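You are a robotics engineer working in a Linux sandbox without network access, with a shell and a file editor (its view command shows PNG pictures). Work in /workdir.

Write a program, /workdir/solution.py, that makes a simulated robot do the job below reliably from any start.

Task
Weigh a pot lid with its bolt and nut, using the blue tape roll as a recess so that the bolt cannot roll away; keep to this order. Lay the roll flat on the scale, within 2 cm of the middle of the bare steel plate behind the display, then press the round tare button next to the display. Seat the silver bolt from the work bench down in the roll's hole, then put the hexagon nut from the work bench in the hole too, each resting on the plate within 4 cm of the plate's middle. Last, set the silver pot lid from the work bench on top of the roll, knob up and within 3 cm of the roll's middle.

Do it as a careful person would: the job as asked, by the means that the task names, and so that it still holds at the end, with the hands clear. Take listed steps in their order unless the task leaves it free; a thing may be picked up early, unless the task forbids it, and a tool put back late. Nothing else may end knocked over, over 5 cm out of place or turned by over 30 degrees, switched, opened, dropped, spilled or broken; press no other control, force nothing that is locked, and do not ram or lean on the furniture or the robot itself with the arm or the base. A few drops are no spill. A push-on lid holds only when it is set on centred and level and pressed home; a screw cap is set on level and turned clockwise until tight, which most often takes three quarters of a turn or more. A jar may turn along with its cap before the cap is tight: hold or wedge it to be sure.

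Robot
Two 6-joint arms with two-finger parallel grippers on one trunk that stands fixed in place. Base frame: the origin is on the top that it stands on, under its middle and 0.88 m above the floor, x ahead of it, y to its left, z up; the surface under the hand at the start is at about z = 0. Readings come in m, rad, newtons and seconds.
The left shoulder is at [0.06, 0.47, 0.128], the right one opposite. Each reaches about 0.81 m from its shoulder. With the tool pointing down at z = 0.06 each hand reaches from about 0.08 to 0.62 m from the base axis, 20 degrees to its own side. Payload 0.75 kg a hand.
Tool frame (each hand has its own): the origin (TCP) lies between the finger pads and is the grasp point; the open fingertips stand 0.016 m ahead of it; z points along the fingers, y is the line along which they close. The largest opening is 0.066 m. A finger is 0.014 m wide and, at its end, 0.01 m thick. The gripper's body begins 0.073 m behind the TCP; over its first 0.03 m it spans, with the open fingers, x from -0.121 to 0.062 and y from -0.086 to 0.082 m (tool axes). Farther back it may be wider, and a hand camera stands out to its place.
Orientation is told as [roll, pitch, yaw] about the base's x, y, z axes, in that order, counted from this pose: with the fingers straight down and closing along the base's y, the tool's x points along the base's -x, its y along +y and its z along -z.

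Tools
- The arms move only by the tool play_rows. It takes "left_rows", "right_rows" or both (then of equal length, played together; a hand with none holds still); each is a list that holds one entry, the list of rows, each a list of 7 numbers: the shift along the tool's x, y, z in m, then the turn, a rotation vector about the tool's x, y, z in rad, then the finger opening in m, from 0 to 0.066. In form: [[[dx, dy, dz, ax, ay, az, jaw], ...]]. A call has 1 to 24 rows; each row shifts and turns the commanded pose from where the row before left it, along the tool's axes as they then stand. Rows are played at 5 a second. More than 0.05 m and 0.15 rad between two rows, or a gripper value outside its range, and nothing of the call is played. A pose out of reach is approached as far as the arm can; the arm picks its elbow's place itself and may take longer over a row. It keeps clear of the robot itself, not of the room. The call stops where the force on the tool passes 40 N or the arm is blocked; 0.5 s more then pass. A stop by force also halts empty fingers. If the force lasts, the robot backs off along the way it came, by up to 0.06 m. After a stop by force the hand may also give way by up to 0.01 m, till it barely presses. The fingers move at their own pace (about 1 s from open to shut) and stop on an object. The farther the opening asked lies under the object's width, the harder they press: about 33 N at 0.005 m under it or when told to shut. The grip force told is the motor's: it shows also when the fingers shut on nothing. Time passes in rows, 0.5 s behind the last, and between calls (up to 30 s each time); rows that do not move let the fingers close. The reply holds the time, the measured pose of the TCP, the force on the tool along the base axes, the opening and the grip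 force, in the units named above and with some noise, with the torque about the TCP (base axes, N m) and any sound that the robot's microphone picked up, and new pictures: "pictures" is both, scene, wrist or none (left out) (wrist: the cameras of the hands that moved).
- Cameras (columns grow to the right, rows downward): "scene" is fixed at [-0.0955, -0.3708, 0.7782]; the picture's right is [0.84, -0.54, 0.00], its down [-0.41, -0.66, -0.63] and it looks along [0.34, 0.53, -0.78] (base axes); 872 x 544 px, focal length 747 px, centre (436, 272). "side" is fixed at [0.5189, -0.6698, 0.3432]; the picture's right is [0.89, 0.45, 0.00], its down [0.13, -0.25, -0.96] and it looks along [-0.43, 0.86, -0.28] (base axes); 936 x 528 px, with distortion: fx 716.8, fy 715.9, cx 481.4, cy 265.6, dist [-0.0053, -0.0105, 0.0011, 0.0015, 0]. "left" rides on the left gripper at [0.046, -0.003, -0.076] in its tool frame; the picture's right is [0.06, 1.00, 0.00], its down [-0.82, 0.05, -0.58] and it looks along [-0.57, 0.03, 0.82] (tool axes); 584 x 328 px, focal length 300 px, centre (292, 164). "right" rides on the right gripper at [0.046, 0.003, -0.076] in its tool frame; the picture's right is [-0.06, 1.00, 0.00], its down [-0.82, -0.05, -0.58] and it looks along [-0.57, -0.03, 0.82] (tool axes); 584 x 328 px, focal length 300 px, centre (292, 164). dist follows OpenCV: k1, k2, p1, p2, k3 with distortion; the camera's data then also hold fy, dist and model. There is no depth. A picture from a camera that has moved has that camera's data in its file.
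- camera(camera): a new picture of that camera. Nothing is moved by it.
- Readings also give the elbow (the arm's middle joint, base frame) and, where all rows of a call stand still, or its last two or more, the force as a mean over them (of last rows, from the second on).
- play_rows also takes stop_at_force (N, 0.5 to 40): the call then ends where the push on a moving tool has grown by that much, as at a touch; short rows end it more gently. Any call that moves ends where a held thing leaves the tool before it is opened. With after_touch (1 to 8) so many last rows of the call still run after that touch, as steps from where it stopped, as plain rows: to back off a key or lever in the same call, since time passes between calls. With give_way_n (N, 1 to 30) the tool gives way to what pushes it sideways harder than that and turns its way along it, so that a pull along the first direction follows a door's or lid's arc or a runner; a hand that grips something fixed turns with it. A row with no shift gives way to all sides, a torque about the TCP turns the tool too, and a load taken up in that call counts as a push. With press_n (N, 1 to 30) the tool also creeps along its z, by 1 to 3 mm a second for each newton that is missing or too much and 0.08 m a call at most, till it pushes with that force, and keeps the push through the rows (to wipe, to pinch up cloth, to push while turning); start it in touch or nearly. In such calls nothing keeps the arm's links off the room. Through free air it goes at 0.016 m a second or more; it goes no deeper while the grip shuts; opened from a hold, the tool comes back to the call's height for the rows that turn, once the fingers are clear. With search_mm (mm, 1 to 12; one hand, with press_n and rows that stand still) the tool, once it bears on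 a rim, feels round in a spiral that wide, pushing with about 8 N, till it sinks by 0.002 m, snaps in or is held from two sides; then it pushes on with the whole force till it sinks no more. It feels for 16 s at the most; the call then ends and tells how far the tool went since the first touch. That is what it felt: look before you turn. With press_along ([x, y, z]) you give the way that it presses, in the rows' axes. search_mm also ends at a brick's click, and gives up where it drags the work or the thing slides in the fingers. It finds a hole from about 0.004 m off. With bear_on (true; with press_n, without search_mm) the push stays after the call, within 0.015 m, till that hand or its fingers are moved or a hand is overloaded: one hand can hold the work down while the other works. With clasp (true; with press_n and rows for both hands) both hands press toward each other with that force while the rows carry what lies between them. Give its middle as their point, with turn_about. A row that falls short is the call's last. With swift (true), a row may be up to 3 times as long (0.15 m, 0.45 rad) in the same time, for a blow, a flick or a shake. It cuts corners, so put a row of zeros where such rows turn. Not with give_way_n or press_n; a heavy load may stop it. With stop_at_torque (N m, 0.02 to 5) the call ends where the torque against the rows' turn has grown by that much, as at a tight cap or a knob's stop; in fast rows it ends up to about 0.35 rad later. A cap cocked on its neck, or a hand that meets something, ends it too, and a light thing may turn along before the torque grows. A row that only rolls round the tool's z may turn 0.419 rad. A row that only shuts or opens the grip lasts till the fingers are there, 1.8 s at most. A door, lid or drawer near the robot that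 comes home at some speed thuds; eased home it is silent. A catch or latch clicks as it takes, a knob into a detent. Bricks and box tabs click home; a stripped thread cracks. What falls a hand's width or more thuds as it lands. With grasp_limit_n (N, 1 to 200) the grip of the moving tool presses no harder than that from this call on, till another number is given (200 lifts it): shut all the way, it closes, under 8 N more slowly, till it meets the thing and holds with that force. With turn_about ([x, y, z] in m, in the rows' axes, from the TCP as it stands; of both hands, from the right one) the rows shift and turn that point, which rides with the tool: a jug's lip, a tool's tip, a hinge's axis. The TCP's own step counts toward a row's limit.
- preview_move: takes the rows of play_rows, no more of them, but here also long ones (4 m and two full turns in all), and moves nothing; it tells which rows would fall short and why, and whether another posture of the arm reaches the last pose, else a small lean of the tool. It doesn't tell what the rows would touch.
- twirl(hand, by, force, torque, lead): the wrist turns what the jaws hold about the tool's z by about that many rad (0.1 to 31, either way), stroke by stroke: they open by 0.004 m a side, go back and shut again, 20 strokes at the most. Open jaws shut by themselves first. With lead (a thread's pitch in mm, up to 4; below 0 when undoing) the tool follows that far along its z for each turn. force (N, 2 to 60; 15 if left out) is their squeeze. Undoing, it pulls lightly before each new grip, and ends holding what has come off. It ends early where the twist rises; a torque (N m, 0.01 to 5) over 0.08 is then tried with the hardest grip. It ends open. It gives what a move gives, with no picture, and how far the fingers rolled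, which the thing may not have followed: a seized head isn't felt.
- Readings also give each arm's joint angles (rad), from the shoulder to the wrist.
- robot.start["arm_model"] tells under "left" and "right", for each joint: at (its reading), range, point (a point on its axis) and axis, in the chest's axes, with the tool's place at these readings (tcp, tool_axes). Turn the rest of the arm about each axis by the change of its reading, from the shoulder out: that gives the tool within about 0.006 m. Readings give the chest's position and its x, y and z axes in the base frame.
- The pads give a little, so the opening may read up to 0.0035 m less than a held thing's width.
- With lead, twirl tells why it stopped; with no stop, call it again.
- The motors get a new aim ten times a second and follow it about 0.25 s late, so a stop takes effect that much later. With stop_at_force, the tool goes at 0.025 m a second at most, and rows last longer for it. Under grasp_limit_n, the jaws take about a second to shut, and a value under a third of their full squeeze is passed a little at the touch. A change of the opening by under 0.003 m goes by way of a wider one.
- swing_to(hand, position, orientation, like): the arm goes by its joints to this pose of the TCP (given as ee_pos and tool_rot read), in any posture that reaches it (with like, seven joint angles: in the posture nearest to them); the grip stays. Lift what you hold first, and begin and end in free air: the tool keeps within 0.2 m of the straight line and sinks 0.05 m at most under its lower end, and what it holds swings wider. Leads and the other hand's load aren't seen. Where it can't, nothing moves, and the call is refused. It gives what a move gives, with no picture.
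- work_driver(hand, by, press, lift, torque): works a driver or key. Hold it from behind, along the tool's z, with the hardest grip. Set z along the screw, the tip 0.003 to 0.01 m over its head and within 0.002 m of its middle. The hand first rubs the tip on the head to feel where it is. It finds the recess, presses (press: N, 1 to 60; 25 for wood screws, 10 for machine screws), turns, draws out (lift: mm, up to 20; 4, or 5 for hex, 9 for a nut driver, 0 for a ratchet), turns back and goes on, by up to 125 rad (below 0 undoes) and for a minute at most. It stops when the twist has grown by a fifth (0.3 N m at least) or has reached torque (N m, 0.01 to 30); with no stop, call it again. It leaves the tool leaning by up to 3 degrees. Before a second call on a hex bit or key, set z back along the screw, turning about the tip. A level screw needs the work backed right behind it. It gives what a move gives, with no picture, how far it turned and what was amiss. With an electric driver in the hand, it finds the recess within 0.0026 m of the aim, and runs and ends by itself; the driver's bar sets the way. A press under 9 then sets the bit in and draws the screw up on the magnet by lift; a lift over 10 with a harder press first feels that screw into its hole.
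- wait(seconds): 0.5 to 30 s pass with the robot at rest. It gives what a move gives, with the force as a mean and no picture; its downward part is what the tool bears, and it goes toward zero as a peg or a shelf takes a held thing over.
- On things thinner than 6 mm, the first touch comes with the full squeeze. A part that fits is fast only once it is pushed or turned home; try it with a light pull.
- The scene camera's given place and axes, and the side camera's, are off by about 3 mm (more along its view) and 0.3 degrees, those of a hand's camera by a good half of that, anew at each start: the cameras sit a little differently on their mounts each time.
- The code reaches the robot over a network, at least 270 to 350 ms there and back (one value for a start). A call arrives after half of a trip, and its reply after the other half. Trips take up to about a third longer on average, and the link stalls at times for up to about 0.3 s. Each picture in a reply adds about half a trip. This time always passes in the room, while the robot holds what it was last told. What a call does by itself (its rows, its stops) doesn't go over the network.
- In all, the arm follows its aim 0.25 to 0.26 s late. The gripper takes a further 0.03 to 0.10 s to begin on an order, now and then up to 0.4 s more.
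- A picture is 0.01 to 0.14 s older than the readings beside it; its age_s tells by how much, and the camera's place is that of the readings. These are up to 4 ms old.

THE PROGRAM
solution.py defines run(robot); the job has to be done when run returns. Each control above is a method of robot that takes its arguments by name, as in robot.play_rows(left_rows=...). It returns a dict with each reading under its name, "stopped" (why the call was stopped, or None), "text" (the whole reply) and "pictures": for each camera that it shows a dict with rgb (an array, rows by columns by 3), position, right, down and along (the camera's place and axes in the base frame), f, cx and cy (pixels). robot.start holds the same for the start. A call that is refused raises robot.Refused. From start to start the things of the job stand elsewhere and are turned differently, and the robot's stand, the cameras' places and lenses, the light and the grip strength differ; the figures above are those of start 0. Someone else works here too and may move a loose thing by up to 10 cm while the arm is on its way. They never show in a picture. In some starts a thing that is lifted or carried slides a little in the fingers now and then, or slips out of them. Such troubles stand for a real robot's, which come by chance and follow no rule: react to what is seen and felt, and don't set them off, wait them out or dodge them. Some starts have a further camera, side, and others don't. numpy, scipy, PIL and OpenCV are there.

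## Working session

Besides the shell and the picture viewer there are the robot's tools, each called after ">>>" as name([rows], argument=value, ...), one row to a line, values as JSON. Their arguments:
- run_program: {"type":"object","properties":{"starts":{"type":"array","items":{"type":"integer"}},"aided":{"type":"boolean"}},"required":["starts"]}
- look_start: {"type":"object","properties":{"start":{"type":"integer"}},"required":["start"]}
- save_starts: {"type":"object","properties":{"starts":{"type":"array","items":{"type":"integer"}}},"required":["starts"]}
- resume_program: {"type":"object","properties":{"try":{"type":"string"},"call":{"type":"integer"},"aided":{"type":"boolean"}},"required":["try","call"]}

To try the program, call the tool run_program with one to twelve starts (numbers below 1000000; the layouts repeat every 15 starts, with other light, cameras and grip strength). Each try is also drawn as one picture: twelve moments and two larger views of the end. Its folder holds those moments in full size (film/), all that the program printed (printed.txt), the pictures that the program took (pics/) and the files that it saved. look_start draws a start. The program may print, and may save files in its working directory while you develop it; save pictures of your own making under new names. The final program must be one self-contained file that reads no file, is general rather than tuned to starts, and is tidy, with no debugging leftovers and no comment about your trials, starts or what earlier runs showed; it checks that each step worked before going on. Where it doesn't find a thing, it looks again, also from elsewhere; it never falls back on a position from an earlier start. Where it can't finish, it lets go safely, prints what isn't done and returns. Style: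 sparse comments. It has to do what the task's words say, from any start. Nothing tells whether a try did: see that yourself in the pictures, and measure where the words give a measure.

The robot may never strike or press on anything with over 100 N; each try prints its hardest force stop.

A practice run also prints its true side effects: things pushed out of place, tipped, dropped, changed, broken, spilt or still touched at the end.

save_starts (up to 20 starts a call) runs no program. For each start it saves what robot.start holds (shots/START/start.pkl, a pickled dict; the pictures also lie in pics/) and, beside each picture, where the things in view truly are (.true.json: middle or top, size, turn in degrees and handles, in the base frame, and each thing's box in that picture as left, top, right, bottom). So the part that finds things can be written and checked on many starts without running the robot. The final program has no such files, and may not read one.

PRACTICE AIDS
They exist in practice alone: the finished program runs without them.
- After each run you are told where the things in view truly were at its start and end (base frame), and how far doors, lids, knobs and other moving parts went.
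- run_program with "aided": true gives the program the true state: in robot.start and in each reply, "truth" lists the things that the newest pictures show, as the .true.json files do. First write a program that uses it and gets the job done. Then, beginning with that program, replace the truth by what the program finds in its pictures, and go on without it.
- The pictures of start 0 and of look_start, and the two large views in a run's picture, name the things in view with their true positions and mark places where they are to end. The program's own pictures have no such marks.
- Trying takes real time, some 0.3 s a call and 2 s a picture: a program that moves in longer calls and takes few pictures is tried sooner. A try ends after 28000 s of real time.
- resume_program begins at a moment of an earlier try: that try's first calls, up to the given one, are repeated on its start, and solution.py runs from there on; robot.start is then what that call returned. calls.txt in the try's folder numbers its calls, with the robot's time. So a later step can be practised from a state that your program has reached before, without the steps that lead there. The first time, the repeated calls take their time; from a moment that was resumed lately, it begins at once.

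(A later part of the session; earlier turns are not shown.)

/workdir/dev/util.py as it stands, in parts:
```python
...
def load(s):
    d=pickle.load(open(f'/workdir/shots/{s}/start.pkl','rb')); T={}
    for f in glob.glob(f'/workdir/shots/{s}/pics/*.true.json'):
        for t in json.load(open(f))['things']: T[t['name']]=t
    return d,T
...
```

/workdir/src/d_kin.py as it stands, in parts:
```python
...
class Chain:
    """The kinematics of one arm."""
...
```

```bash
cd /workdir && cat runs/004_start0/printed.txt | head -120; cat shots/0/pics/*scene*.true.json | python3 -c "
import json,sys
d=json.load(sys.stdin)
for t in d['things']: print(t)
"; cat dev/t2.py dev/t3.py dev/t4.py
```

```text
swing 1.9 None [ 0.004  0.017 -0.001 -0.    -0.008  0.003]
swing 3.8 None [ 0.001  0.028 -0.001  0.002 -0.     0.001]
0.040 [21. 11. 27. 34. 35. 37.]
0.040 [23. 13. 28. 36. 37. 39.]
0.043 [23. 13. 32. 43. 41. 41.]
0.046 [23. 14. 35. 43. 46. 42.]
0.050 [25. 20. 41. 46. 49. 49.]
0.045 [25. 20. 41. 46. 49. 49.]
0.040 [25. 20. 41. 43. 46. 44.]
0.035 [21. 20. 39. 41. 42. 34.]
0.030 [20. 21. 32. 30. 34. 37.]
0.025 [16. 21. 27. 29. 30. 27.]
0.020 [14. 20. 20. 20. 23. 25.]
0.015 [ 7. 14. 20. 20. 21. 11.]
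0.010 [ 7. 13. 13. 13. 16. 13.]
0.005 [ 6.  6.  9.  6. 11.  9.]
0.000 [ 4.  0.  2. -1.  6.  4.]
-0.010 [ -3. -10.  -5.  -8.   0.  -6.]
-0.010 [ -3. -10.  -5.  -8.   0.  -6.]
-0.010 [ -3. -10.  -7.  -8.  -1.  -6.]
0.000 [ -3. -10.  -7.  -3.   2.  -3.]
0.010 [  2. -10.  -5.   8.   7.   6.]
0.020 [ 6. -6.  7. 16. 21. 13.]
0.030 [14.  2. 16. 23. 28. 27.]
0.000 [ 0.  2.  0.  4.  0. -1.]
0.030 [ 9.  2. 18. 23. 27. 22.]
-0.030 [-12. -29. -31. -25. -31. -27.]
0.040 [16.  1.  6. 34. 23. 34.]
0.040 [18.  1.  8. 34. 24. 34.]
0.043 [20.  1. 16. 41. 31. 41.]
0.046 [23.  3. 27. 41. 42. 44.]
0.050 [23.  3. 32. 46. 45. 44.]
0.045 [23.  5. 32. 46. 42. 43.]
0.040 [21.  5. 32. 44. 42. 43.]
0.035 [18.  5. 29. 34. 33. 39.]
0.030 [14.  5. 22. 34. 26. 27.]
0.025 [14.  5. 22. 27. 26. 27.]
0.020 [11.  5. 20. 25. 23. 25.]
0.015 [ 8.  5.  9. 22. 12. 16.]
0.010 [ 4.  5.  6. 16. 11. 13.]
0.005 [ 4.  1.  3.  8. 11.  6.]
0.000 [ 1. -4. -4.  1.  2.  2.]
-0.010 [ -3. -11. -17. -10. -12.  -6.]
-0.010 [ -3. -11. -17. -10. -14.  -6.]
-0.010 [ -3. -11. -18. -10. -14.  -6.]
0.000 [ -3. -11. -15.  -6.  -0.  -6.]
0.010 [  4. -11.  -1.   2.  11.   6.]
0.020 [  8. -11.   4.  13.  16.  16.]
0.030 [ 14. -11.  13.  25.  24.  29.]
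0.000 [ -1. -11.  11.   6.  12.   2.]
0.030 [ 11. -11.  15.  27.  24.  29.]
-0.030 [-17. -37. -24. -27. -23. -33.]
0.050 [0.149, -0.251, 0.0532] [-0.002, 0.0, 0.499] [0.0, 2.5, 6.5]
0.040 [0.1491, -0.2509, 0.0414] [-0.002, 0.0, 0.499] [1.1, 2.3, 6.8]
0.034 [0.1491, -0.2506, 0.0353] [-0.002, 0.0, 0.499] [0.8, 2.4, 7.0]
0.031 [0.1494, -0.2507, 0.0321] [-0.002, 0.0, 0.499] [-0.2, 1.4, 7.8]
0.028 [0.1497, -0.2506, 0.0289] [-0.002, 0.0, 0.499] [1.0, 2.3, 7.3]
0.025 [0.15, -0.2503, 0.0266] [-0.002, 0.0, 0.499] [0.6, 2.5, 7.3]
0.022 [0.1498, -0.2505, 0.024] [-0.002, 0.0, 0.499] [1.0, 2.4, 7.8]
0.019 [0.1495, -0.2511, 0.0209] [0.0, 0.0, 0.499] [0.0, 1.9, 7.2]
0.016 [0.1495, -0.2509, 0.0176] [-0.002, 0.0, 0.499] [-0.2, 2.1, 7.6]
0.013 [0.1494, -0.2507, 0.0173] [0.0, 0.0, 0.499] [-0.5, -1.9, 20.1]
0.010 [0.1492, -0.2504, 0.0171] [0.004, -0.002, 0.501] [-4.1, -5.0, 36.2]
stopped in row 1 (right hand): the force on the tool passed its limit at 52 N (the readings are from after the stop); the commanded pose is now the measured one time: 89.7
left_ee_pos: [0.22, 0.4198, 0.2778]
left_tool_rot: [0.002, 0.01, -0.002]
left_contact_force: [1.1, -0.3, -0.2]
left_ft_torque: [0.02, -0.02, 0.0]
left_opening: 0.066
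left_grip_force: 0.1
left_joint angles: [0.302, -0.607, 0.0, 1.944, 0.002, 1.813, 0.3]
left_elbow: [-0.0582, 0.5051, 0.4109]
right_ee_pos: [0.1499, -0.2514, 0.0174]
right_tool_rot: [0.0, 0.0, 0.503]
right_contact_force: [0.6, -6.1, 4.2]
right_ft_torque: [0.54, -0.04, 0.01]
right_opening: 0.0312
right_grip_force: 0.0
right_joint angles: [1.182, -0.105, 0.0, 2.477, 0.0, 0.77, 0.677]
right_elbow: [0.0722, -0.4448, 0.4311]
right joints allow a turn about the tool's z of: [2.269, -3.665]
chest position: [-0.0, -0.0, 0.1279]
chest axes: [[1.0, 0.0, 0.0001], [0.0, 1.0, -0.0001], [-0.0001, 0.0001, 1.0]]
stops so far: 1, the hardest at 52 N
stopped in row 1 (right hand): the force on the tool passed its limit at 52 N (the readings are from after the stop); the commanded pose is now the measured one
0.007 [0.1499, -0.2514, 0.0174] [0.0, 0.0, 0.503] [0.6, -6.1, 4.2]
0.004 [0.1489, -0.2482, 0.0171] [0.012, -0.005, 0.504] [-3.1, -4.1, 11.9]
0.001 [0.1488, -0.2478, 0.017] [0.014, -0.005, 0.508] [-6.5, -6.1, 26.2]
stopped in row 1 (right hand): the force on the tool passed its limit at 45 N (the readings are from after the stop); the commanded pose is now the measured one time: 93.9
left_ee_pos: [0.22, 0.4198, 0.2778]
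left_tool_rot: [0.002, 0.01, -0.002]
left_contact_force: [1.3, -0.6, -0.1]
left_ft_torque: [0.02, 0.0, 0.01]
left_opening: 0.066
left_grip_force: 0.1
left_joint angles: [0.302, -0.607, 0.0, 1.944, 0.002, 1.813, 0.3]
left_elbow: [-0.0582, 0.5051, 0.4109]
right_ee_pos: [0.1493, -0.2486, 0.0171]
right_tool_rot: [0.01, -0.005, 0.51]
right_contact_force: [0.4, -5.7, 5.3]
right_ft_torque: [0.52, -0.03, -0.02]
right_opening: 0.0314
right_grip_force: 0.1
right_joint angles: [1.183, -0.105, 0.0, 2.478, 0.009, 0.757, 0.667]
right_elbow: [0.0722, -0.4448, 0.4311]
right joints allow a turn about the tool's z of: [2.269, -3.665]
chest position: [-0.0, -0.0, 0.1279]
chest axes: [[1.0, 0.0, 0.0001], [0.0, 1.0, -0.0001], [-0.0001, 0.0001, 1.0]]
stops so far: 2, the hardest at 52 N
stopped in row 1 (right hand): the force on the tool passed its limit at 45 N (the readings are from after the stop); the commanded pose is now the measured one
-0.002 [0.1493, -0.2486, 0.0171] [0.01, -0.005, 0.51] [0.4, -5.7, 5.3]
0.010 [0.1471, -0.2513, 0.0238] [0.007, 0.007, 0.51] [0.5, 1.8, -9.3]
0.020 [0.1471, -0.2518, 0.0324] [0.007, 0.009, 0.51] [-1.2, 0.2, -10.5]
0.030 [0.1465, -0.2524, 0.0427] [0.007, 0.009, 0.51] [-0.3, -0.2, -10.9]
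0.050 [0.1471, -0.2526, 0.0631] [0.007, 0.009, 0.508] [-0.8, 0.5, -9.2]
{'name': 'masking tape', 'centre': [0.34, -0.16, 0.013], 'size': [0.112, 0.112, 0.025], 'yaw': -90.0, 'tilt': 0, 'foot_top_z': [0.0, 0.025], 'box': [610, 368, 715, 466]}
{'name': 'kitchen scale pan', 'top': [0.323, 0.019, 0.018], 'size': [0.146, 0.14], 'yaw': -90.0}
{'name': 'kitchen scale tare button', 'centre': [0.219, -0.036, 0.019], 'handles': [[0.219, -0.036, 0.021]], 'moves': 'slides', 'axis': [0.0, 0.0, -1.0], 'now': -0.0, 'shut_open': [0.0, 0.002], 'box': [505, 375, 521, 389]}
{'name': 'bolt', 'centre': [0.228, -0.146, 0.009], 'size': [0.058, 0.02, 0.017], 'yaw': 22.0, 'tilt': 0, 'foot_top_z': [0.0, 0.017], 'box': [557, 435, 592, 481]}
{'name': 'nut', 'centre': [0.237, 0.224, 0.004], 'size': [0.019, 0.016, 0.008], 'yaw': 120.0, 'tilt': 0, 'foot_top_z': [0.0, 0.008], 'box': [406, 236, 418, 250]}
{'name': 'metal lid', 'centre': [0.35, 0.22, 0.031], 'size': [0.175, 0.175, 0.062], 'yaw': -90.0, 'tilt': 0, 'foot_top_z': [0.0, 0.062], 'handles': [[0.35, 0.22, 0.054]], 'box': [420, 170, 543, 262]}
{'name': 'kitchen scale', 'centre': [0.305, 0.019, 0.009], 'size': [0.17, 0.22, 0.018], 'yaw': -90.0, 'tilt': 0, 'foot_top_z': [0.0, 0.018], 'box': [438, 245, 648, 407]}
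{'name': 'copper drum', 'centre': [0.588, -0.139, 0.072], 'size': [0.26, 0.26, 0.144], 'yaw': -70.0, 'tilt': 0, 'foot_top_z': [0.0, 0.144], 'box': [689, 174, 872, 398]}
{'name': 'sanding block', 'centre': [0.27, 0.37, 0.015], 'size': [0.11, 0.062, 0.03], 'yaw': -10.0, 'tilt': 0, 'foot_top_z': [0.0, 0.03], 'box': [338, 139, 421, 197]}
{'name': 'hand brush', 'centre': [0.4, 0.47, 0.039], 'size': [0.284, 0.036, 0.078], 'yaw': -87.0, 'tilt': 0, 'foot_top_z': [0.0, 0.078], 'handles': [[0.396, 0.554, 0.063]], 'box': [368, 30, 480, 137]}
from core import *
C=pickle.load(open('cal.pkl','rb')); V={}
for s in [1,2,3,4,5,9,10,11]:
    D=pickle.load(open(f'../runs/003_start{s}/log.pkl','rb')); st=D['start']
    for r in D['log']:
        h=r['h']
        if not r.get('pictures') or h not in r['pictures']: continue
        cal=Calibration(Chain(st,h),inverse(read_pose(st,h))@camera_pose(st['pictures'][h])); cal.values=C[s,h]
        for th in (ROLL,LID,NUT,BOLT):
            if r['tag']==NAMES[th.name]:
                p=true_pose(r['truth'],th)
                if p is not None: V.setdefault(th.name,[]).append((s,hand_view(r,h,cal)[0],p))
if __name__=='__main__':
    ims=[]
    for th,rmax,zmax,st in((LID,.095,.07,.00025),(ROLL,.065,.035,.00025)):
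        views=[(v,v.fit(th,p,[.005,.005,.0003,.004,.004,.001],6).pose) for s,v,p in V[th.name]]
        for s in range(20):
            d,T=load(s); p=true_pose(T.values(),th)
            for c in('scene','side'):
                v=View(d['pictures'][c]); cs=v.candidates(th,(p[0,3]-.015,p[0,3]+.015,p[1,3]-.015,p[1,3]+.015),count=2)
                if not cs: continue
                m=max((v.fit(th,q,[.005,.005,.003,.004,.004,.001],4) for q in cs),key=lambda m:m.score)
                if m.score>.55: views.append((v,m.pose))
        print(th.name,len(views))
        rs=np.arange(.002,rmax,st); zs=np.arange(zmax,-.005,-st); Rr,Z=np.meshgrid(rs,zs); H=np.zeros_like(Rr)
        for v,p in views:
            for a in np.arange(24)*np.pi/12:
                P=apply(p,np.dstack([Rr*np.cos(a),Rr*np.sin(a),Z])); uv=v.project(P); t=v.project(P+1e-4*heading(a+np.pi/2+yaw_of(p)))-uv; t/=np.linalg.norm(t,axis=-1,keepdims=True)+1e-12
                f=sample(v.field,uv); u,w=t[...,1],-t[...,0]
                H+=np.maximum(2*(f[...,0]*(u*u-w*w)+f[...,1]*2*u*w)-f[...,2],0)/(f[...,2]+.06**2)
        H/=len(views)*24
        from scipy.ndimage import maximum_filter
        pk=np.argwhere((H==maximum_filter(H,9))&(H>.13)); print(sorted([(round(H[i,j],2),round(rs[j]*1e3,1),round(zs[i]*1e3,1)) for i,j in pk.tolist()],reverse=True).__repr__().replace('np.float64',''))
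        ims.append(cv2.resize(np.uint8(H/H.max()*255),None,fx=2,fy=2))
    for th,half,z in((BOLT,.036,.0075),(NUT,.018,.008)):
        o=[]
        for s,v,p in V[th.name][2::3]:
            g=np.linspace(-half,half,184); X,Y=np.meshgrid(g,-g); o.append(sample(v.rgb,v.project(apply(p,np.dstack([X,Y,X*0+z]))),cv2.INTER_CUBIC))
            o[-1][92,::4]=255,0,0; o[-1][::4,92]=255,0,0
        ims.append(np.vstack([np.hstack(o[:4]),np.hstack(o[4:8])]))
    sheet(ims,2)
from core import *
import sys
def ev(v,th,p,area=BENCH,reach=3):
    ms=[v.fit(th,q,[.01,.01,.002,.006,.006,.2 if len(th.turns)>1 else .001],reach) for q in v.candidates(th,area,count=8,bright=th in(NUT,BOLT))]
    ok=lambda m:apart(m.pose,p)<.015 and (th in(ROLL,LID,NUT) or abs(wrap(yaw_of(m.pose)-yaw_of(p)))<.3)
    g=[(m.score,m.likeness,i) for i,m in enumerate(ms) if ok(m)]; b=[(m.score*min(1,m.seen/.6),m.likeness) for m in ms if apart(m.pose,p)>.015]
    k=lambda x:x[0]*(.3+.7*x[1])
    return ('%.2f,%.1f#%d'%max(g,key=k) if g else '    --    ')+'/%.2f,%.1f'%max(b+[(0,0)],key=k)
if __name__=='__main__':
  for th in (NUT,):
    rows=[];t0=time.time()
    for s in range(20):
        d,T=load(s); p=true_pose(T.values(),th); line=[]
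        rows.append('%2d '%s+' '.join(ev(View(d['pictures'][c]),th,p) for c in('scene','side')))
    print(th.name,'%.1fs'%((time.time()-t0)/40))
    for i in range(0,len(rows),4): print(' | '.join(rows[i:i+4]))
  from t2 import V
  for th in (BOLT,NUT,ROLL,LID):
    print(th.name); rows=[]
    for s,v,p in V[th.name]:
        a=(p[0,3]-.12,p[0,3]+.12,p[1,3]-.12,p[1,3]+.12)
        m=max((v.fit(th,q,[.01,.01,.004,.01,.01,.2 if len(th.turns)>1 else .001],5) for q in v.candidates(th,a,count=4,bright=th in(NUT,BOLT))),key=lambda m:m.score*(.3+.7*m.likeness))
        rows.append(ev(v,th,p,a,5)+' %4.1f %4.1f %4.1f'%tuple((m.pose-p)[:3,3]*1e3))
    for i in range(0,len(rows),6 if th in(BOLT,NUT) else 4): print(' | '.join(rows[i:i+(3 if th in(BOLT,NUT) else 4)]))
from core import *
from t2 import V
ims=[]
for th,half in ((BOLT,80),(NUT,80)):
    rows=[]
    for s,v,p in V[th.name]:
        a=(p[0,3]-.12,p[0,3]+.12,p[1,3]-.12,p[1,3]+.12)
        ms=[v.fit(th,w,[.003,.003,.003,.005,.005,.15],3) for q in v.candidates(th,a,count=4,bright=True) for w in th.variants(q)]
        m=max(ms,key=lambda m:m.score*(.3+.7*m.likeness))
        per=np.pi/3 if th is NUT else 2*np.pi
        other=max([x.score for x in ms if apart(x.pose,p)>.015 or abs(wrap(yaw_of(x.pose)-yaw_of(p),per))>.6]+[0])
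        rows.append('%.2f/%.2f %4.1f %4.1f %4.1f %4.0f'%(m.score,other,*((m.pose-p)[:3,3]*1e3),np.degrees(wrap(yaw_of(m.pose)-yaw_of(p),per))))
    for i in range(0,len(rows),3): print(' | '.join(rows[i:i+3]))
```

View /workdir/start0/pics/000_scene.png

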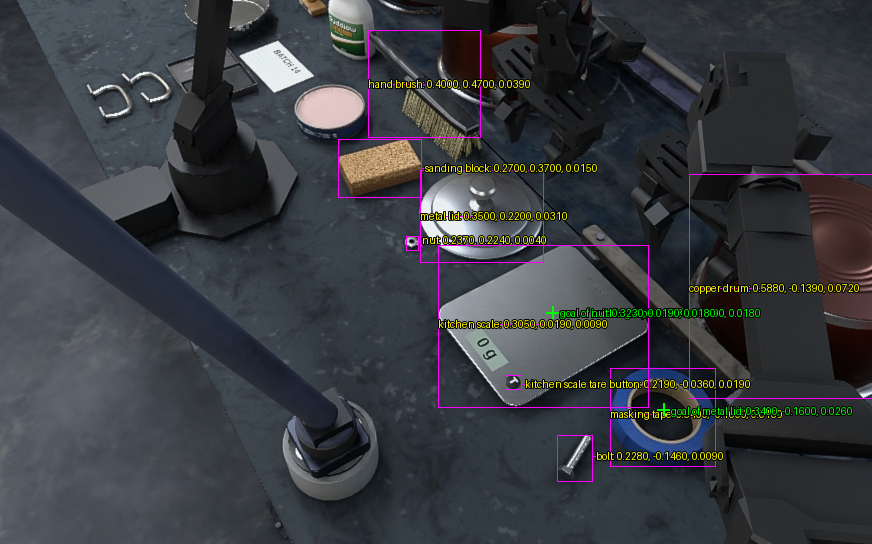

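```bash
cd /workdir/dev && python3 -c "
from core import *
d,T=load(0)
for h in('left','right'):
    c=Chain(d,h); print(c.points.round(3),c.axes.round(2),c.limits,c.home)
print(d['pictures']['left'].keys(), {k:v for k,v in d['pictures']['left'].items() if k!='rgb'})
print([k for k in d])
for s in range(15):
    d,T=load(s); print(s,d['left_ee_pos'],d['right_ee_pos'],d['pictures']['scene']['position'],list(d['pictures']))
"
cat ../runs/004_start0/calls.txt | head -5; ls ../runs/004_start0 ../runs/004_start0/film | head -40
```

```text
[[0.06  0.47  0.08 ]
 [0.06  0.47  0.128]
 [0.154 0.348 0.392]
 [0.276 0.19  0.405]
 [0.337 0.111 0.412]
 [0.336 0.112 0.307]] [[ 0.    0.   -1.  ]
 [ 0.79  0.61  0.  ]
 [ 0.79  0.61  0.  ]
 [-0.61  0.79 -0.07]
 [ 0.79  0.61 -0.  ]
 [ 0.01 -0.01  1.  ]] [[-3.05433  3.05433]
 [-1.81514  1.22173]
 [ 0.03491  3.10669]
 [-3.05433  3.05433]
 [-1.8326   2.19911]
 [-3.05433  3.05433]] [0.91316 0.33318 1.17129 0.00087 1.65126 0.91246]
[[ 0.06  -0.47   0.08 ]
 [ 0.06  -0.47   0.128]
 [ 0.157 -0.345  0.39 ]
 [ 0.277 -0.189  0.426]
 [ 0.337 -0.111  0.443]
 [ 0.336 -0.112  0.339]] [[ 0.    0.    1.  ]
 [-0.79  0.61  0.  ]
 [-0.79  0.61  0.  ]
 [ 0.6   0.78  0.18]
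 [-0.79  0.61  0.  ]
 [-0.01 -0.01 -1.  ]] [[-3.05433  3.05433]
 [-1.81514  1.22173]
 [ 0.03491  3.10669]
 [-3.05433  3.05433]
 [-1.8326   2.19911]
 [-3.05433  3.05433]] [0.91316 0.3475  1.04371 0.00087 1.76435 0.91106]
dict_keys(['position', 'right', 'down', 'along', 'f', 'cx', 'cy', 'age_s', 'rgb']) {'position': array([0.2896, 0.1091, 0.2891]), 'right': array([-0.0597,  0.9982,  0.0111]), 'down': array([0.8222, 0.0428, 0.5675]), 'along': array([ 0.566 ,  0.043 , -0.8233]), 'f': 299.6, 'cx': 292.0, 'cy': 164.0, 'age_s': 0.043}
['stopped', 'text', 'time', 'left_ee_pos', 'left_tool_rot', 'left_contact_force', 'left_ft_torque', 'left_opening', 'left_grip_force', 'left_joint angles', 'left_elbow', 'right_ee_pos', 'right_tool_rot', 'right_contact_force', 'right_ft_torque', 'right_opening', 'right_grip_force', 'right_joint angles', 'right_elbow', 'chest position', 'chest axes', 'pictures', 'arm_model']
0 [0.3358, 0.1129, 0.2124] [0.335, -0.1136, 0.2438] [-0.0955 -0.3708  0.7782] ['scene', 'right', 'left', 'side']
1 [0.2903, -0.0105, 0.2098] [0.3125, -0.3815, 0.2627] [ 0.8302 -0.4161  0.5783] ['scene', 'right', 'left', 'side']
2 [0.3487, 0.0607, 0.2114] [0.3131, -0.2775, 0.3196] [ 0.4919 -0.6044  0.6004] ['scene', 'right', 'left', 'side']
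3 [0.351, 0.0492, 0.2111] [0.437, -0.3723, 0.2136] [ 0.1475 -0.5595  0.848 ] ['scene', 'right', 'left', 'side']
4 [0.3526, 0.0337, 0.211] [0.3135, -0.3459, 0.2918] [ 0.8769 -0.1389  0.6438] ['scene', 'right', 'left', 'side']
5 [0.347, 0.0719, 0.2111] [0.4055, -0.2647, 0.2132] [-0.3114 -0.3765  0.668 ] ['scene', 'right', 'left', 'side']
6 [0.29, 0.0024, 0.2108] [0.3497, -0.368, 0.2512] [-0.0903 -0.443   0.7972] ['scene', 'right', 'left', 'side']
7 [0.3512, 0.0508, 0.211] [0.3541, -0.2216, 0.2132] [-0.2851 -0.5108  0.5561] ['scene', 'right', 'left', 'side']
8 [0.3209, 0.1503, 0.2599] [0.3171, -0.1587, 0.2501] [ 0.7222 -0.4001  0.594 ] ['scene', 'right', 'left', 'side']
9 [0.347, 0.0705, 0.2114] [0.3861, -0.3285, 0.2132] [-0.2256 -0.3742  0.7892] ['scene', 'right', 'left', 'side']
10 [0.3529, 0.0324, 0.2115] [0.3115, -0.2799, 0.333] [-0.3489 -0.4336  0.6741] ['scene', 'right', 'left', 'side']
11 [0.3335, 0.1203, 0.213] [0.358, -0.2164, 0.2141] [0.8061 0.3795 0.5928] ['scene', 'right', 'left', 'side']
12 [0.397, 0.4709, 0.2833] [0.3067, -0.2846, 0.2879] [-0.4699 -0.3438  0.6248] ['scene', 'right', 'left', 'side']
13 [0.3505, 0.0541, 0.2115] [0.3013, -0.1872, 0.2891] [ 0.8564 -0.2405  0.5868] ['scene', 'right', 'left', 'side']
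14 [0.3425, 0.0914, 0.2118] [0.3256, -0.263, 0.2427] [-0.1209 -0.4419  0.7611] ['scene', 'right', 'left', 'side']
1 1.9 s swing_to
2 3.8 s swing_to
3 5.5 s play_rows
4 5.9 s camera
5 7.5 s play_rows
../runs/004_start0:
calls.txt
film
film.png
log.pkl
pics
printed.txt
solution.py

../runs/004_start0/film:
00_0s.png
01_12s.png
02_17s.png
03_28s.png
04_39s.png
05_44s.png
06_55s.png
07_61s.png
08_72s.png
09_82s.png
10_88s.png
11_99s.png
```

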